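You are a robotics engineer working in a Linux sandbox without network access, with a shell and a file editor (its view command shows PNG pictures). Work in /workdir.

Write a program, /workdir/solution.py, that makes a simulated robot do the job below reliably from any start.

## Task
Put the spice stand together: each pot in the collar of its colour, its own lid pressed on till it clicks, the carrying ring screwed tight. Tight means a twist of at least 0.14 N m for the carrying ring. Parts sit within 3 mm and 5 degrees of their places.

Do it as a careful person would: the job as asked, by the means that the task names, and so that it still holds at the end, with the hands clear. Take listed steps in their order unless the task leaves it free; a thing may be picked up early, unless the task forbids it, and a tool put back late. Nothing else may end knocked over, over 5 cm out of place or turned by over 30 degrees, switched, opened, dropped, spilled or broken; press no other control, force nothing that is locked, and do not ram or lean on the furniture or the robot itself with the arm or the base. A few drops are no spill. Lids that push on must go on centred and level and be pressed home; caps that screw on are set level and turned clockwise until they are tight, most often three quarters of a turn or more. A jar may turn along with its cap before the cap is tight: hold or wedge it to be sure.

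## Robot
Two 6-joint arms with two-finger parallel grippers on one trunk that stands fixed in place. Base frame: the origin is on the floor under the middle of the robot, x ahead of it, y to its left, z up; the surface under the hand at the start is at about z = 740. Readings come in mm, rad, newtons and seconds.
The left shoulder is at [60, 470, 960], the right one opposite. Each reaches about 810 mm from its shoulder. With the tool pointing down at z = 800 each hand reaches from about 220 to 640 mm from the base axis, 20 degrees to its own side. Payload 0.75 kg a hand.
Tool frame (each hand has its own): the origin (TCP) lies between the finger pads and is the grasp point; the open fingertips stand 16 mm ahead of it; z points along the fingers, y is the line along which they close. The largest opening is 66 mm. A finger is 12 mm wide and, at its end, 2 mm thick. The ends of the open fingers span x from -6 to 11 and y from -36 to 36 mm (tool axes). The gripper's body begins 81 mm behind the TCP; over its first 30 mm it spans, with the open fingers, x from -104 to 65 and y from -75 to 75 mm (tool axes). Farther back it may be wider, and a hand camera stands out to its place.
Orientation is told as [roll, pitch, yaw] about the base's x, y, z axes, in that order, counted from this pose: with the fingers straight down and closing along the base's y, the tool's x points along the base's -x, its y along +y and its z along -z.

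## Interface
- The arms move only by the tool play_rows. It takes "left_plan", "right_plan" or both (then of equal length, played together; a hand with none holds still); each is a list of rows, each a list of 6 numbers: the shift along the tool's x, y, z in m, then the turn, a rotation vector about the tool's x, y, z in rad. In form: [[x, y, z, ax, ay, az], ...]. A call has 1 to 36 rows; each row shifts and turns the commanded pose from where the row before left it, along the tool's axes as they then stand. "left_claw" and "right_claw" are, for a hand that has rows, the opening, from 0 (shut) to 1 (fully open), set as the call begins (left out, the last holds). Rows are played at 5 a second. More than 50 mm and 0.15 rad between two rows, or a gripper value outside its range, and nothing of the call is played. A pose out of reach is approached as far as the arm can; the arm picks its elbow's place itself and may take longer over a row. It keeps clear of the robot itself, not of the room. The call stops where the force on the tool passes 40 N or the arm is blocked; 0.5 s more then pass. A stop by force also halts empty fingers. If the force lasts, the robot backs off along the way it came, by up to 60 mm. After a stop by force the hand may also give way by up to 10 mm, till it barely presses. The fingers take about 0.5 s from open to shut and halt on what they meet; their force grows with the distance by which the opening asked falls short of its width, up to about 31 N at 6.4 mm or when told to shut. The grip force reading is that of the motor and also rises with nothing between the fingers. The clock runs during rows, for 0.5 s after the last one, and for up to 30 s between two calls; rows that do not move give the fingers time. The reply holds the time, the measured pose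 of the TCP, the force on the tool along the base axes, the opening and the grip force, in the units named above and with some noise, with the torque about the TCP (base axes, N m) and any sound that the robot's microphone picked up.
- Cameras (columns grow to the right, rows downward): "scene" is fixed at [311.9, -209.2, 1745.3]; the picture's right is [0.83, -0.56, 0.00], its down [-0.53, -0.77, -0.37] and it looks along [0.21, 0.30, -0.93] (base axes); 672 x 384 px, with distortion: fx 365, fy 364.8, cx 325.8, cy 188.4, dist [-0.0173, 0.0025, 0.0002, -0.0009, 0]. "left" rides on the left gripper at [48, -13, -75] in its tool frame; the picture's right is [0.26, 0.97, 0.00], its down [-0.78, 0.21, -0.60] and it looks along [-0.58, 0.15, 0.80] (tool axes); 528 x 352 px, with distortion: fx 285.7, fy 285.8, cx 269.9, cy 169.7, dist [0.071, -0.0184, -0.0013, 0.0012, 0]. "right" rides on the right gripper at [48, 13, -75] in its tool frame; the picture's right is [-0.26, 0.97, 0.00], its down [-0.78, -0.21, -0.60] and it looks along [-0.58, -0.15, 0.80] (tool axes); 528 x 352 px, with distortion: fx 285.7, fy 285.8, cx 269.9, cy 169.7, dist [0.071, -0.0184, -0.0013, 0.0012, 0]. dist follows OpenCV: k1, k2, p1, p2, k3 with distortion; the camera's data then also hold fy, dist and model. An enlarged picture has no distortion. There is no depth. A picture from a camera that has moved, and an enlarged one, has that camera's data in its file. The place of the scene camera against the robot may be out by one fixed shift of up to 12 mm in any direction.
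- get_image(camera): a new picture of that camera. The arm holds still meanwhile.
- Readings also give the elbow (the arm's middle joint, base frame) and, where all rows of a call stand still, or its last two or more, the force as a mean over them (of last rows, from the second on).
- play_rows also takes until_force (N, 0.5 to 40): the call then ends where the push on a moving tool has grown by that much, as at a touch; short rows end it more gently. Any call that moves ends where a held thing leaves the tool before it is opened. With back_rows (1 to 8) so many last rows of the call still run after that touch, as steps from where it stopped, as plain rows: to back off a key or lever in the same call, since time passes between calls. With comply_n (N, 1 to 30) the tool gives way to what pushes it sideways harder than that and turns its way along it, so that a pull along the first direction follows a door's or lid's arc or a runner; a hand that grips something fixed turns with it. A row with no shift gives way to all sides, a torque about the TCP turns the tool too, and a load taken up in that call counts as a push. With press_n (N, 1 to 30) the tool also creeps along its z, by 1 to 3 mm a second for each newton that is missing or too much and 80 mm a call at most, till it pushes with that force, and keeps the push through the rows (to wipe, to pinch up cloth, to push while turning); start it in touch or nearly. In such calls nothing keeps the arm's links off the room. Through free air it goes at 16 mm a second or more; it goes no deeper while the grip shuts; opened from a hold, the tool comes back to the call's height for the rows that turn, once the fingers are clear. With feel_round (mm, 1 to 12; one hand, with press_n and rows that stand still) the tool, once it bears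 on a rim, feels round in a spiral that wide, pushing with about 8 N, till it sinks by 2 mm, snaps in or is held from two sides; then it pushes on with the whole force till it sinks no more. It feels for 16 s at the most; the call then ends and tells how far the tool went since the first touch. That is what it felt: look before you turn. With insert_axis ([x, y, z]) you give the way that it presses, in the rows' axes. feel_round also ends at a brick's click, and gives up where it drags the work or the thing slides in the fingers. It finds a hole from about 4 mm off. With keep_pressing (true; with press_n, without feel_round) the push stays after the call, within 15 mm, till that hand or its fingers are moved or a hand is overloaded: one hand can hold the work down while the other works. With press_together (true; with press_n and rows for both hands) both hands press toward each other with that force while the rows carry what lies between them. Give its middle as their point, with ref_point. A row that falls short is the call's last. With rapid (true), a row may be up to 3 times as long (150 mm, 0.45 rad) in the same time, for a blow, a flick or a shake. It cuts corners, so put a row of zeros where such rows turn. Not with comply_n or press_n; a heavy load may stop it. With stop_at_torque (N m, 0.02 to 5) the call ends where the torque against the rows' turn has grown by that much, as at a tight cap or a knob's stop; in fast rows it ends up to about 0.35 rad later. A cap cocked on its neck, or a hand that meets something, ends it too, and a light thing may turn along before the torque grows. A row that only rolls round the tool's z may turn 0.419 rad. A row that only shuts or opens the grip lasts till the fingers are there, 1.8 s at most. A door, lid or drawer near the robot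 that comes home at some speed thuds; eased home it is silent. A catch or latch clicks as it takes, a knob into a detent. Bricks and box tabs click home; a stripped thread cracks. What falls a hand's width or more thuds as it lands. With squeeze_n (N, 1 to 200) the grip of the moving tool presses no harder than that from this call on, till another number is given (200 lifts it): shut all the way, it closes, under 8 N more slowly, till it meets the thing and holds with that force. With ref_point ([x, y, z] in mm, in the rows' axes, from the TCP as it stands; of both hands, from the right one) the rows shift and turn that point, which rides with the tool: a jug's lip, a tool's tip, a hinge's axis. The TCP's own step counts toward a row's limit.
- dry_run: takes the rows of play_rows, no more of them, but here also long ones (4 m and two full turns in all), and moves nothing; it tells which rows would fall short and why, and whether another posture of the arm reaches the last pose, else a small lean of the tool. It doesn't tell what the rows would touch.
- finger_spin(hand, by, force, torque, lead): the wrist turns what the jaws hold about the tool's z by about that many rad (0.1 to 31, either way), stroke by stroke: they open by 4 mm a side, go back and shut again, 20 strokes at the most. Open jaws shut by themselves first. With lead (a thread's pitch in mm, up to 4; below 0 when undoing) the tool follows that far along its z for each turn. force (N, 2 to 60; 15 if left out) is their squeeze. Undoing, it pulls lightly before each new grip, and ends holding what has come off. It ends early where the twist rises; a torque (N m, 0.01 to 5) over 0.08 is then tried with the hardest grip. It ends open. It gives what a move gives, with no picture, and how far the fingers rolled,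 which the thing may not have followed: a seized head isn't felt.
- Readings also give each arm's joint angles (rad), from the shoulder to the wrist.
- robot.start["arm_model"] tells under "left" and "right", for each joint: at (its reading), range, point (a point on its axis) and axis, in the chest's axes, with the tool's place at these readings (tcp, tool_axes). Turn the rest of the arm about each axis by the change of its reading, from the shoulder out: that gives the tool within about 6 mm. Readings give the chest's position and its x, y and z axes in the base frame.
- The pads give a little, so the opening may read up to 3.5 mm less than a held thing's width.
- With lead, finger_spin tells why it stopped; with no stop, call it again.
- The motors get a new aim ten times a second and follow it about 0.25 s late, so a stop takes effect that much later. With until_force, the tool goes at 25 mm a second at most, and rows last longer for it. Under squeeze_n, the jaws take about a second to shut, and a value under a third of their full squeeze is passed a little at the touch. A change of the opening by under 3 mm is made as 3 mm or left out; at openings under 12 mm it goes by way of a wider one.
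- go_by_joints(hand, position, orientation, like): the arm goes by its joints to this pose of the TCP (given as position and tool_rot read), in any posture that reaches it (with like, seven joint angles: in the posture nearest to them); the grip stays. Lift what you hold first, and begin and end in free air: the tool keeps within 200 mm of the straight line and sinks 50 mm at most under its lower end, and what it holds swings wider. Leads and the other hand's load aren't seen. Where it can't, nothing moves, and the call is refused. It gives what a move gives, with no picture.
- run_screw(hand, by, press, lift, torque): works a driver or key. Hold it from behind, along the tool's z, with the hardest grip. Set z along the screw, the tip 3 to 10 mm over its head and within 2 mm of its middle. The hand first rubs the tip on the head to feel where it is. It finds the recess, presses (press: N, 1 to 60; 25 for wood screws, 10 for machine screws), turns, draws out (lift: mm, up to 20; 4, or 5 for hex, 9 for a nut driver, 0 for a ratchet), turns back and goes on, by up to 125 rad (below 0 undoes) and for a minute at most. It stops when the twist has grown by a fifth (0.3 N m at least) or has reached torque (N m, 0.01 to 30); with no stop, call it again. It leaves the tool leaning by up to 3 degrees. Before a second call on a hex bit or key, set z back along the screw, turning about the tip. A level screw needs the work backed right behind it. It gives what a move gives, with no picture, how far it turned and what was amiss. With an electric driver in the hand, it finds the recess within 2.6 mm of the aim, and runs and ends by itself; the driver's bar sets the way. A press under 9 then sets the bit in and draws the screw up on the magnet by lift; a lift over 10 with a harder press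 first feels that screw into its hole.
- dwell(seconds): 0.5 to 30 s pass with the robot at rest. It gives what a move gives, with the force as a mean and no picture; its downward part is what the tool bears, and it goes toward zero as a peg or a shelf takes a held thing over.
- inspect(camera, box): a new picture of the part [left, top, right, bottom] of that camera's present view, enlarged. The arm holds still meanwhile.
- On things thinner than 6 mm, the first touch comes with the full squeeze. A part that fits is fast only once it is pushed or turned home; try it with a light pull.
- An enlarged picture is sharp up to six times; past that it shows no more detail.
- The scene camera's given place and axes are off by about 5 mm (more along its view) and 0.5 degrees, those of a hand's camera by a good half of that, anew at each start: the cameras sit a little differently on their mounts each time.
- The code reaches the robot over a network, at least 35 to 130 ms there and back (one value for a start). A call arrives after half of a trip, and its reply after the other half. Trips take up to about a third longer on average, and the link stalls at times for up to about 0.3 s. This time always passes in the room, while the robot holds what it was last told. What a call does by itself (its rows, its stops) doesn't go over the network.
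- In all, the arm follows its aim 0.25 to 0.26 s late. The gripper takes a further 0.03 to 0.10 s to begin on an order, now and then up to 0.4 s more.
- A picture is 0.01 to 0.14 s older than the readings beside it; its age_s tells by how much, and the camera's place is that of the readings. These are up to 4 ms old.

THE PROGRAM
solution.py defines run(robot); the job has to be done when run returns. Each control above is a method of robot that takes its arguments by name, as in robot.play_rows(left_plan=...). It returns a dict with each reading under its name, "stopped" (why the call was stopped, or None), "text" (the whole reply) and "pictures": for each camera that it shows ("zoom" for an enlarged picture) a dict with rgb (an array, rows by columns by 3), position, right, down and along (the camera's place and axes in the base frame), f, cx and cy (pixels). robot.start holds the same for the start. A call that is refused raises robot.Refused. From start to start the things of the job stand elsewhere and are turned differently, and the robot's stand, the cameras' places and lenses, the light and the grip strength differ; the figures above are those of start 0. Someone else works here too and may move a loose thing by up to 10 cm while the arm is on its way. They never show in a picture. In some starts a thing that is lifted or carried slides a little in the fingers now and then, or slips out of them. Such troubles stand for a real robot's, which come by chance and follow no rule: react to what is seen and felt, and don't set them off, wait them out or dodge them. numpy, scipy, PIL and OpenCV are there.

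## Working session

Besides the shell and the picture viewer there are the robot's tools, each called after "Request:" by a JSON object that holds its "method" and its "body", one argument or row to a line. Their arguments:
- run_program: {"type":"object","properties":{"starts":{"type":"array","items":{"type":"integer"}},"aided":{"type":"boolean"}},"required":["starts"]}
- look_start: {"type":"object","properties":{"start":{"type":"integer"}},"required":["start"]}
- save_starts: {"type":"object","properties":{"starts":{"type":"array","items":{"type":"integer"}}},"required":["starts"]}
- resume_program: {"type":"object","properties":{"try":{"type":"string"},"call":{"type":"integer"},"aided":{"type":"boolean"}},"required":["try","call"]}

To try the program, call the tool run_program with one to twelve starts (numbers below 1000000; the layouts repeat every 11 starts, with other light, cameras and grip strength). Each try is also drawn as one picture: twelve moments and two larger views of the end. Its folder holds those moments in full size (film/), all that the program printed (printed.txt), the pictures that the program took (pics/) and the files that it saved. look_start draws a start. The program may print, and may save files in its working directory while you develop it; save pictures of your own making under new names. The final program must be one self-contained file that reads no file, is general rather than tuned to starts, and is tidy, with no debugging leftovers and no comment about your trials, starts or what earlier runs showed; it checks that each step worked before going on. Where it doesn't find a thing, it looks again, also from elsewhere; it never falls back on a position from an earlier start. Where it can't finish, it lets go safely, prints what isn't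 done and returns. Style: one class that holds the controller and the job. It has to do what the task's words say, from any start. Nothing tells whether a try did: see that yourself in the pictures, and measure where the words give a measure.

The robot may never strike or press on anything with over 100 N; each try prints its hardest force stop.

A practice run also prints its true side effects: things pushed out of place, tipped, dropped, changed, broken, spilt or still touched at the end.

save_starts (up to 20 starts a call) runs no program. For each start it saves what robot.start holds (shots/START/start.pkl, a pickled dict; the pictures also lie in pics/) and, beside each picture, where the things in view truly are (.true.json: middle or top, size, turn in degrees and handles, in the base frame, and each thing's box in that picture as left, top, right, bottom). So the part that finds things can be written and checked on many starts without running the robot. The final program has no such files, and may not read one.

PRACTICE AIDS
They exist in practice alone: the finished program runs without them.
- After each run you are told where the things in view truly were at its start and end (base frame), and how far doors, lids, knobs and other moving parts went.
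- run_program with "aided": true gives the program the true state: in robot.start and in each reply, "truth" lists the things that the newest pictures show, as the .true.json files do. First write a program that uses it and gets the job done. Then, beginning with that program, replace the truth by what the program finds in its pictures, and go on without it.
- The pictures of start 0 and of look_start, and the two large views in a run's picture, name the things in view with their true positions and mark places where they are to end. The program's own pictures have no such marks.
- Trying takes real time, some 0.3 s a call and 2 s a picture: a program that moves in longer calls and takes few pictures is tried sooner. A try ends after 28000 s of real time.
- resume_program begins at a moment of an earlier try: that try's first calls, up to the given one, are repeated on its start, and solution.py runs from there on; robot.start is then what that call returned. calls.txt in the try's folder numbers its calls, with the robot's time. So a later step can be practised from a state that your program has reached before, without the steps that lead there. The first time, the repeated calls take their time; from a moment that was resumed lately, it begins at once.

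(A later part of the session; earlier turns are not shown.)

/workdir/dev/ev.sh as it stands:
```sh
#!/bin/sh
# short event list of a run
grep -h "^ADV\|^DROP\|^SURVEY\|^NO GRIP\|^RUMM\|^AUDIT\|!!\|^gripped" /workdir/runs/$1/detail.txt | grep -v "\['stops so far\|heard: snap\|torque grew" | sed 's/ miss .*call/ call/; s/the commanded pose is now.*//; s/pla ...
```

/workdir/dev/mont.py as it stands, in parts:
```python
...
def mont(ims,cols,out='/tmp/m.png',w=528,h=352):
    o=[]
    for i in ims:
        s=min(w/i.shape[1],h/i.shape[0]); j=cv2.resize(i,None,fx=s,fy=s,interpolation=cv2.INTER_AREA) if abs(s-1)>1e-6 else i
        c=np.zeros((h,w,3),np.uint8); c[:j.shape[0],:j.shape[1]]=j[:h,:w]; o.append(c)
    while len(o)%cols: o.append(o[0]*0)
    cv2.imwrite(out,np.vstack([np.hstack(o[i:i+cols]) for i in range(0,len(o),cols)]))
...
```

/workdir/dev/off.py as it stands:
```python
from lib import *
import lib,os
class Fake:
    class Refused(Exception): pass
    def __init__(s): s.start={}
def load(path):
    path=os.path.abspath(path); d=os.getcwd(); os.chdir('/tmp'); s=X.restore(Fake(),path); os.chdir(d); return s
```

Request:
{"method": "run_program", "body": {
  "starts": [110,111,112,113,114,115,116,117,118,119,120],
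  "aided": true
}}

```text
start 110: the program ran to its end; ended at 902 s after 566 calls; force stops 0; side effects: none; picture: runs/038_start110/film.png
truly, at the start (base frame, mm): round spice stand middle [537.0, 129.0, 766.0], turned 82.0 degrees; red spice pot middle [673.0, -81.0, 769.0], turned 55.0 degrees; green spice pot middle [585.0, 277.0, 769.0], turned -53.0 degrees; blue spice pot middle [528.0, -230.0, 769.0], turned -85.0 degrees; white spice pot middle [616.0, 410.0, 769.0], turned 21.0 degrees; red pot lid middle [507.0, 349.0, 764.0], turned -17.0 degrees; green pot lid middle [434.0, -146.0, 764.0], turned -129.0 degrees; blue pot lid middle [490.0, 455.0, 764.0], turned -86.0 degrees; white pot lid middle [409.0, -58.0, 764.0], turned 72.0 degrees; carrying ring middle [642.0, -197.0, 759.0], turned -158.0 degrees; grey felt board middle [549.0, 137.0, 750.0], turned -90.0 degrees
truly, at the end (base frame, mm): round spice stand middle [515.0, 146.0, 766.0], turned 81.0 degrees; red spice pot middle [470.0, 114.0, 777.0], turned 65.0 degrees; green spice pot middle [482.0, 192.0, 777.0], turned -78.0 degrees; blue spice pot middle [560.0, 179.0, 777.0], turned -154.0 degrees; white spice pot middle [548.0, 101.0, 777.0], turned -153.0 degrees; red pot lid middle [470.0, 114.0, 805.0], turned 32.0 degrees; green pot lid middle [482.0, 192.0, 805.0], turned -92.0 degrees; blue pot lid middle [560.0, 179.0, 805.0], turned 113.0 degrees; white pot lid middle [548.0, 101.0, 805.0], turned 169.0 degrees; carrying ring middle [515.0, 146.0, 821.0], turned 127.0 degrees
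The spice stand is put together.

start 111: the program ran to its end; ended at 1024 s after 607 calls; force stops 0; side effects: none; picture: runs/038_start111/film.png
truly, at the start (base frame, mm): round spice stand middle [546.0, 77.0, 766.0], turned -90.0 degrees; red spice pot middle [648.0, -55.0, 769.0], turned -179.0 degrees; green spice pot middle [601.0, 237.0, 769.0], turned -90.0 degrees; blue spice pot middle [661.0, -232.0, 769.0], turned 118.0 degrees; white spice pot middle [638.0, 343.0, 769.0], turned 145.0 degrees; red pot lid middle [476.0, 397.0, 764.0], turned -120.0 degrees; green pot lid middle [426.0, -110.0, 764.0], turned 110.0 degrees; blue pot lid middle [410.0, 262.0, 764.0], turned 42.0 degrees; white pot lid middle [440.0, -188.0, 764.0], turned -39.0 degrees; carrying ring middle [530.0, -298.0, 758.0], turned 22.0 degrees; grey felt board middle [546.0, 77.0, 750.0], turned -90.0 degrees
truly, at the end (base frame, mm): round spice stand middle [538.0, 90.0, 766.0], turned -87.0 degrees; red spice pot middle [575.0, 133.0, 777.0], turned -87.0 degrees; green spice pot middle [579.0, 53.0, 777.0], turned -131.0 degrees; blue spice pot middle [500.0, 49.0, 777.0], turned 136.0 degrees; white spice pot middle [496.0, 127.0, 777.0], turned -122.0 degrees; red pot lid middle [575.0, 133.0, 805.0], turned -40.0 degrees; green pot lid middle [579.0, 53.0, 805.0], turned -156.0 degrees; blue pot lid middle [500.0, 49.0, 805.0], turned -60.0 degrees; white pot lid middle [496.0, 127.0, 805.0], turned 8.0 degrees; carrying ring middle [538.0, 90.0, 821.0], turned 122.0 degrees
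The spice stand is put together.

start 112: the program ran to its end; ended at 839 s after 542 calls; force stops 0; side effects: none; picture: runs/038_start112/film.png
truly, at the start (base frame, mm): round spice stand middle [536.0, 113.0, 766.0], turned -85.0 degrees; red spice pot middle [669.0, -50.0, 769.0], turned 105.0 degrees; green spice pot middle [680.0, 264.0, 769.0], turned -43.0 degrees; blue spice pot middle [521.0, -309.0, 765.0], turned -126.0 degrees; white spice pot middle [652.0, 350.0, 769.0], turned -19.0 degrees; red pot lid middle [476.0, 395.0, 764.0], turned 15.0 degrees; green pot lid middle [489.0, -207.0, 764.0], turned -31.0 degrees; blue pot lid middle [423.0, -31.0, 764.0], turned -163.0 degrees; white pot lid middle [423.0, -126.0, 764.0], turned -163.0 degrees; carrying ring middle [588.0, -266.0, 759.0], turned -100.0 degrees; grey felt board middle [559.0, 88.0, 750.0], turned -90.0 degrees
truly, at the end (base frame, mm): round spice stand middle [513.0, 128.0, 766.0], turned -83.0 degrees; red spice pot middle [547.0, 173.0, 777.0], turned -115.0 degrees; green spice pot middle [557.0, 94.0, 777.0], turned -80.0 degrees; blue spice pot middle [478.0, 84.0, 777.0], turned 46.0 degrees; white spice pot middle [469.0, 162.0, 777.0], turned 92.0 degrees; red pot lid middle [547.0, 173.0, 805.0], turned -113.0 degrees; green pot lid middle [557.0, 94.0, 805.0], turned 151.0 degrees; blue pot lid middle [478.0, 84.0, 805.0], turned -111.0 degrees; white pot lid middle [469.0, 162.0, 805.0], turned 148.0 degrees; carrying ring middle [513.0, 128.0, 821.0], turned -38.0 degrees
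   !! 139 play_rows 213.3 ['stopped in row 7 (left hand): the held thing left the tool; the commanded pose is now the measured one']
   !! 309 play_rows 457.2 ['heard: thud', 'stopped in row 8 (left hand): the held thing left the tool; the commanded pose is now the measured one']
The spice stand is put together.

start 113: the program ran to its end; ended at 874 s after 567 calls; force stops 0; side effects: none; picture: runs/038_start113/film.png
truly, at the start (base frame, mm): round spice stand middle [560.0, 33.0, 766.0], turned 90.0 degrees; red spice pot middle [700.0, 202.0, 769.0], turned 76.0 degrees; green spice pot middle [588.0, 238.0, 769.0], turned -129.0 degrees; blue spice pot middle [579.0, -222.0, 769.0], turned 73.0 degrees; white spice pot middle [614.0, 360.0, 769.0], turned 84.0 degrees; red pot lid middle [464.0, 277.0, 764.0], turned 173.0 degrees; green pot lid middle [412.0, -184.0, 764.0], turned 40.0 degrees; blue pot lid middle [485.0, 376.0, 764.0], turned -140.0 degrees; white pot lid middle [488.0, -106.0, 764.0], turned -152.0 degrees; carrying ring middle [681.0, -224.0, 757.0], turned -140.0 degrees; grey felt board middle [559.0, 48.0, 750.0], turned -92.0 degrees
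truly, at the end (base frame, mm): round spice stand middle [552.0, 48.0, 766.0], turned 85.0 degrees; red spice pot middle [508.0, 12.0, 777.0], turned 145.0 degrees; green spice pot middle [516.0, 91.0, 777.0], turned -42.0 degrees; blue spice pot middle [594.0, 84.0, 777.0], turned -82.0 degrees; white spice pot middle [588.0, 5.0, 777.0], turned 5.0 degrees; red pot lid middle [508.0, 12.0, 805.0], turned 62.0 degrees; green pot lid middle [516.0, 91.0, 805.0], turned 64.0 degrees; blue pot lid middle [594.0, 84.0, 805.0], turned 64.0 degrees; white pot lid middle [588.0, 5.0, 805.0], turned 112.0 degrees; carrying ring middle [552.0, 48.0, 821.0], turned 115.0 degrees
The spice stand is put together.

start 114: the program ran to its end; ended at 950 s after 633 calls; force stops 0; side effects: none; picture: runs/038_start114/film.png
truly, at the start (base frame, mm): round spice stand middle [560.0, 25.0, 766.0], turned -90.0 degrees; red spice pot middle [588.0, 205.0, 769.0], turned 55.0 degrees; green spice pot middle [690.0, 214.0, 769.0], turned -137.0 degrees; blue spice pot middle [530.0, -207.0, 769.0], turned 93.0 degrees; white spice pot middle [600.0, 297.0, 769.0], turned 139.0 degrees; red pot lid middle [430.0, 181.0, 764.0], turned 148.0 degrees; green pot lid middle [487.0, -288.0, 764.0], turned -24.0 degrees; blue pot lid middle [437.0, 281.0, 764.0], turned 49.0 degrees; white pot lid middle [439.0, -178.0, 764.0], turned 57.0 degrees; carrying ring middle [614.0, -292.0, 759.0], turned 154.0 degrees; grey felt board middle [560.0, 25.0, 750.0], turned -90.0 degrees
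truly, at the end (base frame, mm): round spice stand middle [558.0, 38.0, 766.0], turned -91.0 degrees; red spice pot middle [597.0, 78.0, 777.0], turned 97.0 degrees; green spice pot middle [597.0, -1.0, 777.0], turned 134.0 degrees; blue spice pot middle [518.0, -1.0, 777.0], turned -101.0 degrees; white spice pot middle [518.0, 79.0, 777.0], turned 123.0 degrees; red pot lid middle [597.0, 78.0, 805.0], turned -92.0 degrees; green pot lid middle [597.0, -1.0, 805.0], turned 93.0 degrees; blue pot lid middle [518.0, -1.0, 805.0], turned 109.0 degrees; white pot lid middle [518.0, 79.0, 805.0], turned 103.0 degrees; carrying ring middle [558.0, 38.0, 821.0], turned 164.0 degrees
   !! 399 play_rows 574.3 ['stopped in row 7 (right hand): the held thing left the tool; the commanded pose is now the measured one']
BACK False [-6.3  7.8]
AUDIT False 591
The spice stand is put together.

start 115: the program ran to its end; ended at 1294 s after 599 calls; force stops 0; side effects: none; picture: runs/038_start115/film.png
truly, at the start (base frame, mm): round spice stand middle [543.0, 13.0, 766.0], turned -88.0 degrees; red spice pot middle [672.0, 69.0, 769.0], turned -94.0 degrees; green spice pot middle [635.0, -130.0, 769.0], turned 99.0 degrees; blue spice pot middle [624.0, -349.0, 769.0], turned 89.0 degrees; white spice pot middle [531.0, 352.0, 769.0], turned -127.0 degrees; red pot lid middle [456.0, 245.0, 764.0], turned -171.0 degrees; green pot lid middle [460.0, -276.0, 764.0], turned 166.0 degrees; blue pot lid middle [417.0, 161.0, 764.0], turned 112.0 degrees; white pot lid middle [404.0, -150.0, 764.0], turned -130.0 degrees; carrying ring middle [525.0, -150.0, 759.0], turned -72.0 degrees; grey felt board middle [543.0, 13.0, 750.0], turned -88.0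 degrees; leaflet middle [820.0, 59.0, 873.0], turned -91.0 degrees
truly, at the end (base frame, mm): round spice stand middle [537.0, 25.0, 766.0], turned -87.0 degrees; red spice pot middle [575.0, 66.0, 777.0], turned 179.0 degrees; green spice pot middle [577.0, -13.0, 777.0], turned 70.0 degrees; blue spice pot middle [499.0, -16.0, 777.0], turned 77.0 degrees; white spice pot middle [494.0, 62.0, 777.0], turned -152.0 degrees; red pot lid middle [575.0, 66.0, 805.0], turned 90.0 degrees; green pot lid middle [577.0, -13.0, 805.0], turned 64.0 degrees; blue pot lid middle [499.0, -16.0, 805.0], turned -34.0 degrees; white pot lid middle [494.0, 62.0, 805.0], turned -33.0 degrees; carrying ring middle [537.0, 25.0, 821.0], turned 107.0 degrees
SURVEY #46 new:  lost: ['ring']
SURVEY #379 new: ['lid'] lost: ['ring']
RUMMAGE ring False [ 41.3 -37.9  77. ] 0 434
The spice stand is put together.

start 116: the program ran to its end; ended at 887 s after 562 calls; force stops 0; side effects: none; picture: runs/038_start116/film.png
truly, at the start (base frame, mm): round spice stand middle [560.0, 75.0, 766.0], turned -90.0 degrees; red spice pot middle [593.0, -100.0, 769.0], turned -114.0 degrees; green spice pot middle [587.0, 212.0, 769.0], turned -78.0 degrees; blue spice pot middle [672.0, -214.0, 769.0], turned 43.0 degrees; white spice pot middle [554.0, 415.0, 769.0], turned 39.0 degrees; red pot lid middle [419.0, 317.0, 764.0], turned -173.0 degrees; green pot lid middle [512.0, -322.0, 760.0], turned 68.0 degrees; blue pot lid middle [459.0, 389.0, 764.0], turned 157.0 degrees; white pot lid middle [482.0, -150.0, 764.0], turned 47.0 degrees; carrying ring middle [617.0, -312.0, 754.0], turned 67.0 degrees; grey felt board middle [560.0, 75.0, 750.0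], turned -90.0 degrees
truly, at the end (base frame, mm): round spice stand middle [551.0, 84.0, 766.0], turned -87.0 degrees; red spice pot middle [588.0, 125.0, 777.0], turned 43.0 degrees; green spice pot middle [592.0, 46.0, 777.0], turned 150.0 degrees; blue spice pot middle [513.0, 42.0, 777.0], turned 76.0 degrees; white spice pot middle [509.0, 122.0, 777.0], turned 12.0 degrees; red pot lid middle [588.0, 125.0, 805.0], turned 87.0 degrees; green pot lid middle [592.0, 46.0, 805.0], turned -137.0 degrees; blue pot lid middle [513.0, 42.0, 805.0], turned 25.0 degrees; white pot lid middle [509.0, 122.0, 805.0], turned 94.0 degrees; carrying ring middle [551.0, 84.0, 821.0], turned -44.0 degrees
The spice stand is put together.

start 117: the program ran to its end; ended at 994 s after 571 calls; force stops 0; side effects: none; picture: runs/038_start117/film.png
truly, at the start (base frame, mm): round spice stand middle [551.0, 22.0, 766.0], turned -91.0 degrees; red spice pot middle [601.0, -176.0, 769.0], turned 82.0 degrees; green spice pot middle [609.0, 216.0, 769.0], turned -100.0 degrees; blue spice pot middle [571.0, -373.0, 765.0], turned 21.0 degrees; white spice pot middle [541.0, 306.0, 769.0], turned 115.0 degrees; red pot lid middle [428.0, 195.0, 764.0], turned -10.0 degrees; green pot lid middle [446.0, -107.0, 764.0], turned 173.0 degrees; blue pot lid middle [459.0, 300.0, 764.0], turned 46.0 degrees; white pot lid middle [475.0, -367.0, 761.0], turned -168.0 degrees; carrying ring middle [587.0, -279.0, 759.0], turned -155.0 degrees; grey felt board middle [551.0, 22.0, 750.0], turned -91.0 degrees
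truly, at the end (base frame, mm): round spice stand middle [549.0, 38.0, 766.0], turned -90.0 degrees; red spice pot middle [588.0, 77.0, 777.0], turned -4.0 degrees; green spice pot middle [587.0, -2.0, 777.0], turned -110.0 degrees; blue spice pot middle [509.0, -1.0, 777.0], turned -159.0 degrees; white spice pot middle [509.0, 78.0, 777.0], turned 97.0 degrees; red pot lid middle [588.0, 77.0, 805.0], turned -116.0 degrees; green pot lid middle [587.0, -2.0, 805.0], turned 158.0 degrees; blue pot lid middle [509.0, -1.0, 805.0], turned 107.0 degrees; white pot lid middle [509.0, 78.0, 805.0], turned -2.0 degrees; carrying ring middle [549.0, 38.0, 821.0], turned 105.0 degrees
The spice stand is put together.

start 118: the program ran to its end; ended at 846 s after 549 calls; force stops 0; side effects: none; picture: runs/038_start118/film.png
truly, at the start (base frame, mm): round spice stand middle [537.0, 50.0, 766.0], turned -92.0 degrees; red spice pot middle [638.0, -129.0, 769.0], turned 137.0 degrees; green spice pot middle [596.0, 208.0, 769.0], turned -92.0 degrees; blue spice pot middle [636.0, -282.0, 769.0], turned -171.0 degrees; white spice pot middle [543.0, 285.0, 769.0], turned 3.0 degrees; red pot lid middle [401.0, 232.0, 764.0], turned -145.0 degrees; green pot lid middle [438.0, -229.0, 764.0], turned -142.0 degrees; blue pot lid middle [478.0, 256.0, 764.0], turned -92.0 degrees; white pot lid middle [407.0, -84.0, 764.0], turned -51.0 degrees; carrying ring middle [628.0, -209.0, 759.0], turned 133.0 degrees; grey felt board middle [537.0, 50.0, 750.0], turned -92.0 degrees
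truly, at the end (base frame, mm): round spice stand middle [531.0, 58.0, 766.0], turned -90.0 degrees; red spice pot middle [570.0, 98.0, 777.0], turned -87.0 degrees; green spice pot middle [571.0, 19.0, 777.0], turned 148.0 degrees; blue spice pot middle [491.0, 19.0, 777.0], turned 119.0 degrees; white spice pot middle [492.0, 98.0, 777.0], turned -23.0 degrees; red pot lid middle [570.0, 98.0, 805.0], turned 110.0 degrees; green pot lid middle [571.0, 19.0, 805.0], turned 113.0 degrees; blue pot lid middle [491.0, 19.0, 805.0], turned 163.0 degrees; white pot lid middle [492.0, 98.0, 805.0], turned -173.0 degrees; carrying ring middle [531.0, 58.0, 821.0], turned 150.0 degrees
The spice stand is put together.

start 119: the program ran to its end; ended at 946 s after 601 calls; force stops 0; side effects: none; picture: runs/038_start119/film.png
truly, at the start (base frame, mm): round spice stand middle [552.0, 100.0, 766.0], turned -6.0 degrees; red spice pot middle [611.0, -48.0, 769.0], turned -88.0 degrees; green spice pot middle [622.0, 274.0, 769.0], turned 101.0 degrees; blue spice pot middle [605.0, -286.0, 765.0], turned 93.0 degrees; white spice pot middle [568.0, 357.0, 769.0], turned -122.0 degrees; red pot lid middle [476.0, 421.0, 764.0], turned -176.0 degrees; green pot lid middle [423.0, -180.0, 764.0], turned 112.0 degrees; blue pot lid middle [443.0, 241.0, 764.0], turned 85.0 degrees; white pot lid middle [414.0, -38.0, 764.0], turned 7.0 degrees; carrying ring middle [522.0, -135.0, 759.0], turned -8.0 degrees; grey felt board middle [551.0, 110.0, 750.0], turned -88.0 degrees
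truly, at the end (base frame, mm): round spice stand middle [543.0, 108.0, 766.0], turned -3.0 degrees; red spice pot middle [506.0, 150.0, 777.0], turned 33.0 degrees; green spice pot middle [585.0, 146.0, 777.0], turned -156.0 degrees; blue spice pot middle [581.0, 66.0, 777.0], turned -160.0 degrees; white spice pot middle [502.0, 70.0, 777.0], turned -122.0 degrees; red pot lid middle [506.0, 150.0, 805.0], turned 166.0 degrees; green pot lid middle [585.0, 146.0, 805.0], turned 34.0 degrees; blue pot lid middle [581.0, 66.0, 805.0], turned -52.0 degrees; white pot lid middle [502.0, 70.0, 805.0], turned 66.0 degrees; carrying ring middle [543.0, 108.0, 821.0], turned 132.0 degrees
The spice stand is put together.

start 120: the program ran to its end; ended at 781 s after 525 calls; force stops 0; side effects: none; picture: runs/038_start120/film.png
truly, at the start (base frame, mm): round spice stand middle [539.0, 115.0, 766.0], turned -94.0 degrees; red spice pot middle [685.0, 129.0, 769.0], turned -101.0 degrees; green spice pot middle [639.0, 295.0, 769.0], turned 63.0 degrees; blue spice pot middle [594.0, -108.0, 769.0], turned -92.0 degrees; white spice pot middle [540.0, 461.0, 769.0], turned 80.0 degrees; red pot lid middle [422.0, 401.0, 764.0], turned 105.0 degrees; green pot lid middle [486.0, -50.0, 764.0], turned -23.0 degrees; blue pot lid middle [472.0, 294.0, 764.0], turned -25.0 degrees; white pot lid middle [443.0, -219.0, 764.0], turned -134.0 degrees; carrying ring middle [654.0, -149.0, 759.0], turned -24.0 degrees; grey felt board middle [549.0, 139.0, 750.0], turned -92.0 degrees
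truly, at the end (base frame, mm): round spice stand middle [515.0, 137.0, 766.0], turned -98.0 degrees; red spice pot middle [559.0, 171.0, 777.0], turned -171.0 degrees; green spice pot middle [549.0, 92.0, 777.0], turned 41.0 degrees; blue spice pot middle [470.0, 103.0, 777.0], turned -38.0 degrees; white spice pot middle [481.0, 181.0, 777.0], turned 42.0 degrees; red pot lid middle [559.0, 171.0, 805.0], turned -38.0 degrees; green pot lid middle [549.0, 92.0, 805.0], turned 28.0 degrees; blue pot lid middle [470.0, 103.0, 805.0], turned 30.0 degrees; white pot lid middle [481.0, 181.0, 805.0], turned -85.0 degrees; carrying ring middle [515.0, 137.0, 821.0], turned 112.0 degrees
   !! 312 play_rows 442.0 ['stopped in row 1 (right hand): the held thing left the tool; the commanded pose is now the measured one']
The spice stand is put together.
```

```bash
cd /workdir; ls runs | tail -12; for s in 112 114 115; do echo "== $s"; dev/ev.sh 038_start$s | grep -v "^gripped\|ok seated"; done; for s in 110 111 112 113 114 115 116 117 118 119 120; do echo $s $(grep -c FAILED runs/038_start$s/detail.txt) $(grep -c "^SURVEY" runs/038_start$s/detail.txt) $(grep -c "^NO GRIP" runs/038_start$s/detail.txt); done
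```

```text
037_start7
038_start110
038_start111
038_start112
038_start113
038_start114
038_start115
038_start116
038_start117
038_start118
038_start119
038_start120
== 112
SURVEY #38 new:  lost: []
ADV red pot ok  #101 193
   !! 139  213.3 ['stopped in row 7 (left hand): the held thing left the tool; 
ADV red pot FAILED  #129 213
SURVEY #156 new: ['pot'] lost: []
ADV green lid ok  #274 430
   !! 309  457.2 ['heard: thud', 'stopped in row 8 (left hand): the held thing left the tool; 
ADV green lid FAILED  #295 457
SURVEY #326 new: ['lid'] lost: []
ADV ring ok  #425 657
AUDIT True 541
== 114
SURVEY #39 new:  lost: []
ADV red lid ok  #58 122
ADV white lid ok  #331 509
   !! 399  574.3 ['stopped in row 7 (right hand): the held thing left the tool; 
ADV green lid FAILED  #388 574
SURVEY #417 new: ['lid'] lost: []
ADV ring ok  #451 671
ADV ring ok  #474 712
AUDIT False 591
SURVEY #611 new: [] lost: []
AUDIT True 632
== 115
SURVEY #46 new:  lost: ['ring']
ADV blue lid ok  #63 261
NO GRIP white lid 355
ADV white lid FAILED  #355 646
SURVEY #379 new: ['lid'] lost: ['ring']
RUMMAGE ring False [ 41.3 -37.9  77. ] 0 434
SURVEY #457 new: ['ring'] lost: []
ADV ring ok  #459 1079
AUDIT True 598
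110 1 2 1
111 1 2 1
112 2 3 0
113 0 1 0
114 1 3 0
115 1 3 1
116 0 1 0
117 0 1 0
118 0 1 0
119 0 1 0
120 1 2 0
```

```bash
cd /workdir; grep -n "BACK False" -B12 -A40 runs/038_start114/detail.txt | cut -c1-170; grep -n "SURVEY #46" -B24 -A3 runs/038_start115/detail.txt | cut -c1-260
```

```text
266-   tighten [0. 0. 0.] F [ 5.2 -3.9 10.7] Mz 0.27 w 3.3  560
267-   tighten [0. 0. 0.] F [ 3.7 -3.5 11. ] Mz 0.3 w 3.3  561
268-   tighten [0. 0. 0.] F [ 5.3 -4.4 11.6] Mz 0.43 w 3.5  562
269-   t140 #567 l <confirm stand 0.81 e962 [-0.1  0.9  0. ] tilt 0.1
270-   t141 #568 l <confirm ring 0.73 e70 [-0.3  0.8 -0.3] tilt 0.2
271-   seat ring [-0.4  0.1 -0.5] 0.0 [0. 0. 0.] F [-11.3   9.3  -1.9] Mz 0.0 w 62.5  568
272-ADV ring ok seated #496 863
273-checkpoint 569
274-   t142 #572 l <locate stand 0.80 e1199 [-0.1 -0.8  0.3] tilt 0.1
275-   t143 #581 l <locate stand 0.32 e44 [-21.5  33.2   4.1] tilt 9.5
276-   t144 #583 l <locate stand 0.40 e202 [-19.4  35.1  -1.3] tilt 8.1
277-   t145 #585 l <locate stand 0.36 e143 [-15.9  37.2  -6.1] tilt 7.9
278:BACK False [-6.3  7.8]
279-   t146 #587 l <locate stand 0.39 e152 [-21.4  35.6   2.6] tilt 8.7
280-   t147 #589 l <locate stand 0.42 e206 [-19.5  35.2  -0.9] tilt 8.2
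281-   t148 #591 l <locate stand 0.36 e135 [-15.3  39.1  -5.2] tilt 8.5
282-AUDIT False 591
283-checkpoint 592
284-   t149 #594 s <locate stand 0.38 e191 [-12.6  27.8  -6.1] tilt 1.2
285-   t150 #599 s <find_stand stand 0.56 e823 [ 1.8 -1.3 -3.2] tilt 1.5
286-      surprise 4.0 True stand [ 0.4 -0.3 -0. ] [-0. -0. -1.]
287-SURVEY #611 new: [] lost: []
288-    []
289-   t151 #613 l <locate stand 0.79 e1124 [ 0.8 -0.6  0.2] tilt 0.1
290-   t152 #620 l <locate stand 0.77 e1086 [1.8 6.  0.2] tilt 0.1
291-BACK True [-3.2 14.4]
292-   t153 #622 l <locate stand 0.79 e1116 [-0.1  0.2  0.1] tilt 0.1
293-   t154 #623 l <confirm stand 0.78 e1108 [-0.   0.1  0.2] tilt 0.1
294-   t155 #624 l <confirm ring 0.82 e138 [-0.2  0.3 -0. ] tilt 0.6
295-   seat ring [ 0.3 -0.1 -0.7] 0.1 [0. 0. 0.] F [12.4 -9.5  0.4] Mz -0.03 w 66.0  624
296-   t156 #625 l <confirm stand 0.78 e1067 [-0.1  0.1  0.1] tilt 0.1
297-   t157 #626 l <confirm green lid 0.81 e23 [0.5 0.1 0.6] tilt 0.4
298-   seat lid [0.5 0.2 0.7] 0.0 [0. 0. 0.] F [12.4 -9.5  0.4] Mz -0.03 w 66.0  626
299-   t158 #627 l <confirm stand 0.77 e950 [-0.   0.1  0.1] tilt 0.2
300-   t159 #628 l <confirm white lid 0.82 e123 [0.1 0.6 0.4] tilt 0.4
301-   seat lid [-0.1  0.6  0.4] 0.1 [0. 0. 0.] F [12.4 -9.5  0.4] Mz -0.03 w 66.0  628
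302-   t160 #629 l <confirm stand 0.77 e989 [-0.1  0.1  0.1] tilt 0.2
303-   t161 #630 l <confirm red lid 0.83 e70 [-0.3  0.1  0.4] tilt 0.5
304-   seat lid [-0.4  0.2  0.4] 0.1 [0. 0. 0.] F [12.4 -9.5  0.4] Mz -0.03 w 66.0  630
305-   t162 #631 l <confirm stand 0.76 e1006 [-0.1  0.   0.1] tilt 0.2
306-   t163 #632 l <confirm blue lid 0.82 e38 [ 0.3 -0.5  0.2] tilt 0.6
307-   seat lid [ 0.3 -0.2  0.6] 0.1 [0. 0. 0.] F [12.4 -9.5  0.4] Mz -0.03 w 66.0  632
308-AUDIT True 632
20-   cand pot False 8s [(102, [682.0, 64.0, 759.0], 1), (94, [674.0, 67.0, 765.0], 1)]
21-   cand lid False 8s [(124, [453.0, 245.0, 765.0], 0), (120, [415.0, 160.0, 762.0], 1)]
22-   cand ring False 17s []
23-   cand pot True 6s []
24-   cand lid True 7s []
25-   cand ring True 12s []
26-   cand pot False 7s [(187, [531.0, 351.0, 766.0], 0), (149, [523.0, 352.0, 778.0], 2)]
27-   cand lid False 8s [(185, [453.0, 244.0, 765.0], 1), (134, [416.0, 157.0, 761.0], 1), (105, [412.0, 165.0, 771.0], 0), (101, [546.0, 351.0, 774.0], 4), (91, [445.0, 250.0, 778.0], 7), (55, [560.0, 348.0, 758.0], 0)]
28-   cand ring False 15s []
29-   cand pot True 4s []
30-   cand lid True 5s []
31-   cand ring True 7s []
32-   cand pot False 8s [(163, [631.0, -352.0, 760.0], 1), (111, [621.0, -348.0, 771.0], 4)]
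33-   cand lid False 9s [(94, [635.0, -355.0, 782.0], 2), (77, [458.0, -276.0, 766.0], 0), (72, [664.0, -124.0, 768.0], 3), (68, [656.0, -363.0, 764.0], 3)]
34-   cand ring False 18s []
35-   cand pot True 6s []
36-   cand lid True 8s []
37-   cand ring True 12s []
38-   cand pot False 6s []
39-   cand lid False 7s [(194, [459.0, -279.0, 763.0], 0), (76, [634.0, -349.0, 784.0], 1)]
40-   cand ring False 13s []
41-   cand pot True 4s []
42-   cand lid True 5s []
43-   cand ring True 5s []
44:SURVEY #46 new:  lost: ['ring']
45-    [('p', [634.0, -131.0, 771.0], 0), ('p', [669.0, 68.0, 772.0], 0), ('p', [530.0, 355.0, 769.0], 0), ('p', [623.0, -350.0, 771.0], 0), ('l', [459.0, -279.0, 763.0], 0), ('l', [453.0, 244.0, 765.0], 0), ('l', [414.0, 159.0, 769.0], 0), ('l', [693.0, 98.0,
46-   t10 #48 r <locate pot 0.79 e227 [ 1.7  1.7 -4.4] tilt 0.7
47-   t11 #50 r <locate lid 0.82 e195 [0.  1.3 0.4] tilt 0.2
```

```bash
cd /workdir; cat dev/mont.py; ls runs/038_start115/chart*.jpg runs/038_start114/chart*.jpg; python3 - <<'E'
import cv2,numpy as np
ims=[cv2.imread('/workdir/runs/038_start114/t%03d.jpg'%n) for n in (142,143,144,149,151,152)]
ims=[cv2.resize(i,(528,352)) for i in ims]
cv2.imwrite('/tmp/m.png',np.vstack([np.hstack(ims[:3]),np.hstack(ims[3:])]))
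E
sed -n '/put_back/p' runs/038_start114/joints.txt | cut -c1-260; sed -n 1,19p runs/038_start115/detail.txt | cut -c1-250
```

```text
import sys,cv2,glob,numpy as np
def mont(ims,cols,out='/tmp/m.png',w=528,h=352):
    o=[]
    for i in ims:
        s=min(w/i.shape[1],h/i.shape[0]); j=cv2.resize(i,None,fx=s,fy=s,interpolation=cv2.INTER_AREA) if abs(s-1)>1e-6 else i
        c=np.zeros((h,w,3),np.uint8); c[:j.shape[0],:j.shape[1]]=j[:h,:w]; o.append(c)
    while len(o)%cols: o.append(o[0]*0)
    cv2.imwrite(out,np.vstack([np.hstack(o[i:i+cols]) for i in range(0,len(o),cols)]))
if __name__=='__main__':
    ims=[]
    for f in sys.argv[2:]:
        i=cv2.imread(f); cv2.putText(i,f.split('/')[-1][:-4],(5,18),0,0.6,(0,255,255),2); ims.append(i)
    mont(ims,int(sys.argv[1]))
runs/038_start114/chart008.jpg
runs/038_start114/chart039.jpg
runs/038_start114/chart417.jpg
runs/038_start114/chart598.jpg
runs/038_start114/chart611.jpg
runs/038_start115/chart008.jpg
runs/038_start115/chart037.jpg
runs/038_start115/chart039.jpg
runs/038_start115/chart041.jpg
runs/038_start115/chart044.jpg
runs/038_start115/chart046.jpg
runs/038_start115/chart368.jpg
runs/038_start115/chart371.jpg
runs/038_start115/chart373.jpg
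runs/038_start115/chart377.jpg
runs/038_start115/chart379.jpg
runs/038_start115/chart447.jpg
runs/038_start115/chart449.jpg
runs/038_start115/chart451.jpg
runs/038_start115/chart455.jpg
runs/038_start115/chart457.jpg
570 865.0 l wait<take_turn<visit<put_back<put_back<f aim [-0.684  0.853  0.704 -0.018  1.602  2.825] q [-0.686  0.841  0.707 -0.019  1.597  2.803] p [492.9 107.7 921.7] F [-10.8   7.1  -0.9] M [ -6. -10.   7.] w 66.0
571 871.1 l travel<face<<genexpr><visit<put_back<put aim [-0.681  0.42   1.542 -0.029  0.996 -0.004] q [-0.686  0.4    1.552 -0.028  0.998 -0.026] p [434.7 153.2 904.6] F [-5.5  3.6  0.9] M [17.  9. -5.] w 66.0
573 874.9 l travel<put_back<put_back<finish<work aim [-0.586  0.398  1.978 -0.307  0.409  0.527] q [-0.597  0.38   1.986 -0.281  0.403  0.471] p [419.3 192.9 816.7] F [-4.1  3.7  1.1] M [ 5. 14. -3.] w 66.0
574 877.1 l glide<settle<put_back<put_back<finish<wo aim [-0.582  0.507  2.003 -0.412  0.31   0.639] q [-0.599  0.485  2.007 -0.396  0.3    0.592] p [413.8 194.6 771.9] F [ 1.5 -1.5  3.2] M [ 7. 15. -9.] w 66.0
575 878.3 l glide<settle<put_back<put_back<finish<wo aim [-0.576  0.513  1.978 -0.415  0.319  0.645] q [-0.588  0.496  1.988 -0.403  0.307  0.599] p [419.8 194.3 772.2] F [-5.   3.5  3.5] M [ -3. -10.   2.] w 66.0
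576 879.5 l glide<settle<put_back<put_back<finish<wo aim [-0.577  0.512  1.996 -0.409  0.318  0.647] q [-0.588  0.496  1.997 -0.391  0.305  0.597] p [417.6 197.2 769.6] F [-0.3  1.3  1.5] M [-10. -13.   5.] w 66.0
577 884.6 l glide<put_back<put_back<finish<work aim [-0.652  0.795  1.402 -0.194  0.595  0.347] q [-0.653  0.771  1.407 -0.176  0.595  0.312] p [500.1 102.2 775.9] F [-6.8  6.7  5.5] M [-11.  11.  -6.] w 66.0
578 885.8 l glide<put_back<put_back<finish<work aim [-0.643  0.682  1.523 -0.209  0.558  0.378] q [-0.649  0.705  1.524 -0.199  0.553  0.344] p [482.1 116.2 779.5] F [ 7.  -5.5 -3.4] M [12. 12. -5.] w 66.0
579 887.6 l glide<put_back<put_back<finish<work aim [-0.642  0.555  1.51  -0.181  0.684  0.333] q [-0.648  0.581  1.511 -0.176  0.686  0.309] p [481.  118.4 841.4] F [ 0.8  0.1 -4. ] M [ -9. -12.   1.] w 66.0
580 889.5 l travel<face<<genexpr><visit<put_back<put aim [-0.708  0.843  0.833 -0.038  1.306  0.01 ] q [-0.705  0.831  0.831 -0.037  1.306 -0.01 ] p [508.5  75.2 892.7] F [-10.7   9.2  -2. ] M [-12. -13.  -2.] w 66.0
582 892.2 l travel<face<<genexpr><visit<put_back<put aim [-0.765  0.889  0.745  0.062  1.378 -0.057] q [-0.761  0.881  0.735  0.061  1.386 -0.073] p [499.9  62.8 892.5] F [-9.9 10.2 -1.1] M [-12.  -9.   0.] w 66.0
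584 895.3 l travel<face<<genexpr><visit<put_back<put aim [-0.663  0.849  0.76  -0.128  1.371  0.07 ] q [-0.665  0.878  0.763 -0.124  1.37   0.047] p [512.4  80.2 887. ] F [ 13.  -11.1   0. ] M [16.  9. -1.] w 66.0
612 925.2 l travel<face<<genexpr><visit<put_back<put aim [-0.688  0.659  1.181 -0.02   1.14   0.004] q [-0.688  0.642  1.187 -0.021  1.145 -0.019] p [482.1 114.  889.2] F [-7.7  5.9  0.6] M [10. 16.  2.] w 66.0
614 929.2 l travel<put_back<put_back<finish<work aim [-0.549  0.589  1.652 -0.34   0.59   0.714] q [-0.557  0.565  1.667 -0.335  0.588  0.686] p [475.  163.  810.1] F [-6.1  3.2  1.2] M [ 8. 14. -5.] w 66.0
615 931.6 l glide<settle<put_back<put_back<finish<wo aim [-0.548  0.676  1.655 -0.395  0.508  0.773] q [-0.555  0.654  1.669 -0.389  0.503  0.744] p [476.9 162.2 770.8] F [-5.5  2.6  3.1] M [ 5. 14. -8.] w 66.0
616 934.2 l glide<put_back<put_back<finish<work aim [-0.608  0.826  1.348 -0.291  0.65   0.601] q [-0.604  0.806  1.365 -0.279  0.646  0.571] p [509.6 113.7 767.6] F [-12.1  10.9   5. ] M [  3. -15.  10.] w 66.0
617 935.3 l glide<put_back<put_back<finish<work aim [-0.587  0.714  1.465 -0.314  0.617  0.645] q [-0.592  0.745  1.456 -0.309  0.62   0.618] p [499.5 125.9 776.5] F [ 7.9 -5.5 -4. ] M [10.  9. -7.] w 66.0
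618 937.1 l glide<put_back<put_back<finish<work aim [-0.584  0.583  1.459 -0.275  0.739  0.592] q [-0.59   0.604  1.473 -0.262  0.728  0.555] p [495.7 131.1 841.2] F [ 1.8  0.1 -4.9] M [ -9. -12.   2.] w 66.0
619 939.1 l travel<face<<genexpr><visit<put_back<put aim [-0.711  0.851  0.817 -0.039  1.316  0.014] q [-0.709  0.843  0.81  -0.042  1.325 -0.007] p [505.8  73.1 892.2] F [-9.9  8.9 -1. ] M [-14.  -9.  -1.] w 66.0
   t0 #9 s <find_stand stand 0.74 e1067 [-1.2 -2.4 -1.9] tilt 0.7
   t1 #11 l rate_mount<calibrate fingers 0.95 e62 [ 2.6  0.  -2.7] tilt 171.2
   t2 #12 l <calibrate stand 0.73 e837 [ 8.5 -5.8  2.7] tilt 3.5
   t3 #14 l <calibrate stand 0.79 e940 [-0.   0.1 -0.3] tilt 0.5
   t4 #16 l <calibrate stand 0.76 e875 [ 0.2 -0.1  0.6] tilt 0.2
cal left True [ 0.3 -0.1 -0.  -2.9  2.5  0.5] [0.8 0.8 0.1] [-2.5  0.1  2.7]
   t5 #19 r rate_mount<calibrate fingers 0.97 e65 [-0.2 -0.3 -2.4] tilt 171.1
   t6 #20 r <calibrate stand 0.73 e856 [ 9.3  3.3 -1.1] tilt 1.4
   t7 #22 r <calibrate stand 0.73 e817 [ 0.3 -0.1  0.6] tilt 0.2
   t8 #24 r <calibrate stand 0.73 e833 [-0.   0.4 -0.1] tilt 0.3
cal right True [ 0.1 -0.   0.4  0.1 -1.8  0.2] [-3.9 -2.  -0.3] [0.4 0.1 2.3]
checkpoint 25
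   t9 #27 s <locate stand 0.76 e1089 [-0.1  0.1 -0. ] tilt 0.1
   cand pot False 7s [(284, [634.0, -131.0, 771.0], 1), (247, [669.0, 68.0, 772.0], 1), (246, [530.0, 355.0, 769.0], 0), (244, [526.0, 347.0, 776.0], 0), (212, [623.0, -350.0, 771.0], 1), (132, [644.0, -121.0, 793.0], 89)]
   cand lid False 7s [(182, [414.0, 159.0, 769.0], 1), (157, [450.0, 237.0, 774.0], 0), (144, [643.0, -122.0, 783.0], 1), (116, [658.0, -107.0, 761.0], 3), (102, [693.0, 98.0, 764.0], 3), (91, [633.0, -343.0, 781.0], 1)]
   cand ring False 11s []
   cand pot True 5s [(190, [672.0, 71.0, 769.0], 1), (189, [673.0, 72.0, 767.0], 1)]
   cand lid True 5s [(88, [672.0, 71.0, 794.0], 0)]
   cand ring True 6s []
```

View /tmp/m.png

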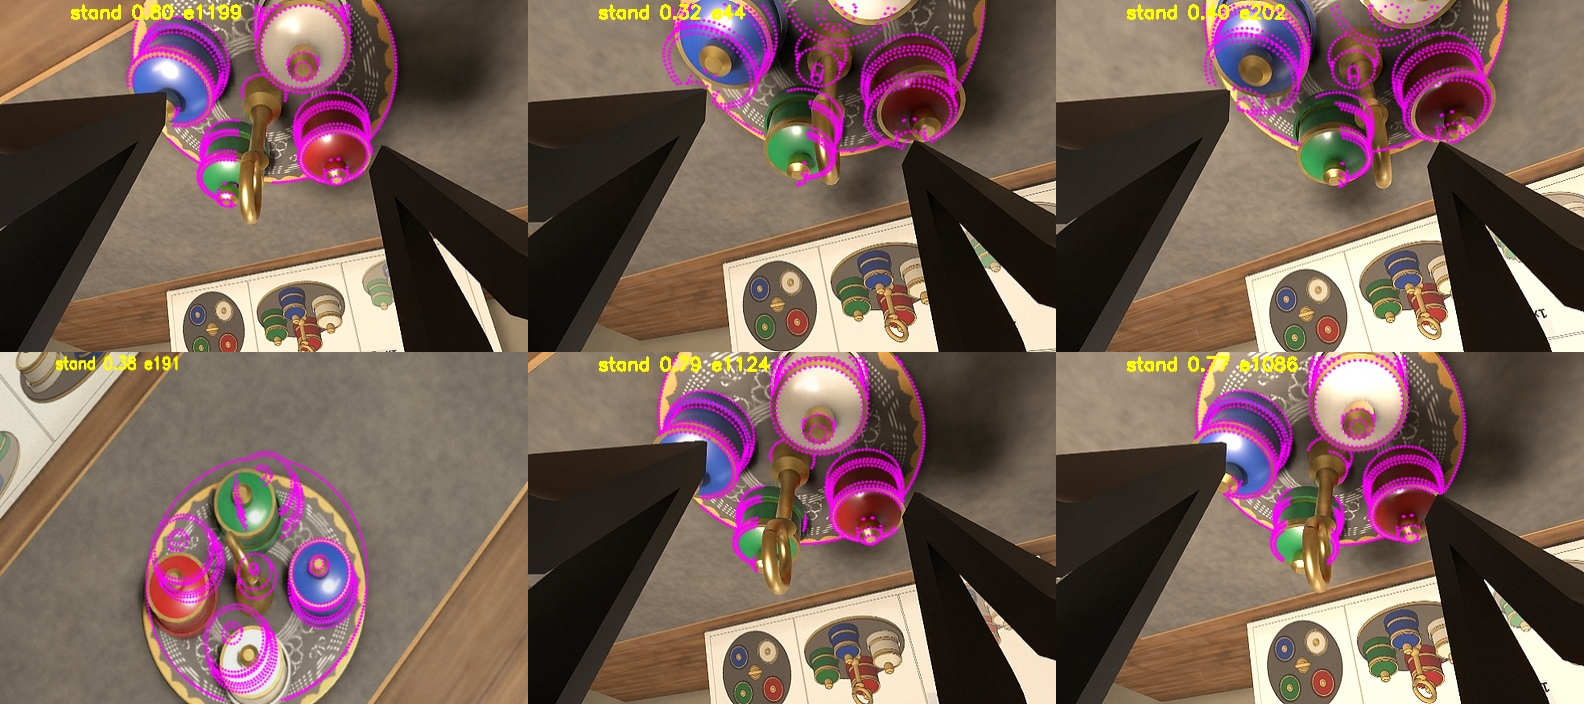

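```bash
cd /workdir; cat dev/t10.py | head -40; python3 - <<'E'
import cv2,numpy as np,sys
sys.path.insert(0,'dev')
from mont import mont
ims=[cv2.imread('/workdir/runs/038_start115/chart%03d.jpg'%n) for n in (37,44,46,455)]
print([i.shape for i in ims])
mont(ims,2,w=800,h=500)
E
grep -n "SURVEY #457" -B32 -A6 runs/038_start115/detail.txt | grep "ring" | cut -c1-200
```

```text
from off import *
from mont import mont
def getchart(f):
    d=pickle.load(open(f,'rb')); v=SimpleNamespace(**d['view']); v.rgb=cv2.imdecode(v.rgb,1)
    v.tones=np.log(cv2.GaussianBlur(v.rgb.astype(np.float32),(0,0),0.6)+30); v.maps={}
    v.known=known_edges(v,d['stand'][0],inv(v.told)@d['stand'][1]); return v,d
CASES=[('036_start13',393,396,'green pot lid'),('036_start13',580,583,'white pot lid'),('036_start2',574,576,'green pot lid'),('036_start3',696,699,'red pot lid'),('036_start10',573,576,'carrying ring'),('036_start12',747,750,'carrying ring')]
if __name__=='__main__':
  ims=[]
  for r,a,b,k in CASES:
    for n in (a,b):
        v,d=getchart('../runs/%s/chart%d.pkl'%(r,n)); u=project(v,carry(inv(v.told),d['stand'][1][:3,3]+(0,0,40))).astype(int)
        ims.append(cv2.getRectSubPix(v.rgb[:,:,::-1].copy(),(340,340),(float(u[0]),float(u[1]))))
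  mont(ims,4,w=340,h=340)
[(1652, 866, 3), (1680, 920, 3), (1680, 920, 3), (1680, 920, 3)]
254-   t106 #414 l <locate ring 0.41 e21 [ -4.4 -25.1 -15. ] tilt 21.4
255-   t107 #416 l <locate ring 0.43 e15 [ -0.1 -40.3  -8.9] tilt 31.9
256-   t108 #418 l <locate ring 0.41 e21 [-10.5 -38.8 -17.3] tilt 21.8
257-   t109 #420 l <locate ring 0.52 e35 [ 17.1 -18.8 -63.2] tilt 68.4
258-   t110 #422 l <locate ring 0.42 e19 [ -6.5 -27.3 -15.9] tilt 41.1
259-   t111 #424 l <locate ring 0.43 e28 [ -6.8  27.2 -18. ] tilt 6.1
260-   t112 #426 l <locate ring 0.48 e46 [ 12.1  38.7 -45.6] tilt 64.6
261-   t113 #428 l <locate ring 0.41 e36 [-34.8 -15.6 -15.8] tilt 112.4
262-   t114 #430 l <locate ring 0.32 e11 [-19.   26.2   0.1] tilt 14.4
263-   t115 #432 l <locate ring 0.42 e24 [  0.6  -2.1 -24.8] tilt 148.4
264-   t116 #434 l <locate ring 0.48 e30 [-4.1 37.8 -2.4] tilt 30.2
265-RUMMAGE ring False [ 41.3 -37.9  77. ] 0 434
268-   cand ring False 9s []
269-   cand ring True 4s []
270-   cand ring False 14s []
271-   cand ring True 10s []
272-   cand ring False 12s []
273-   cand ring True 7s []
274-   cand ring False 14s [(67, [527.0, -149.0, 750.0], 98)]
275-   cand ring True 9s []
276-   cand ring False 12s []
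277-   cand ring True 1s []
278:SURVEY #457 new: ['ring'] lost: []
280-   t118 #459 r <locate ring 0.67 e135 [-2.8  0.2  6.1] tilt 95.3
282-    ring True [ 524.2 -148.6  756.1] tilt 95 [] []
283-   t119 #461 r <locate ring 0.67 e136 [-0.  -0.3 -0.1] tilt 95.3
284-   t120 #464 r <grip ring 0.77 e154 [ 0.9 -0.1  2.2] tilt 95.2
```

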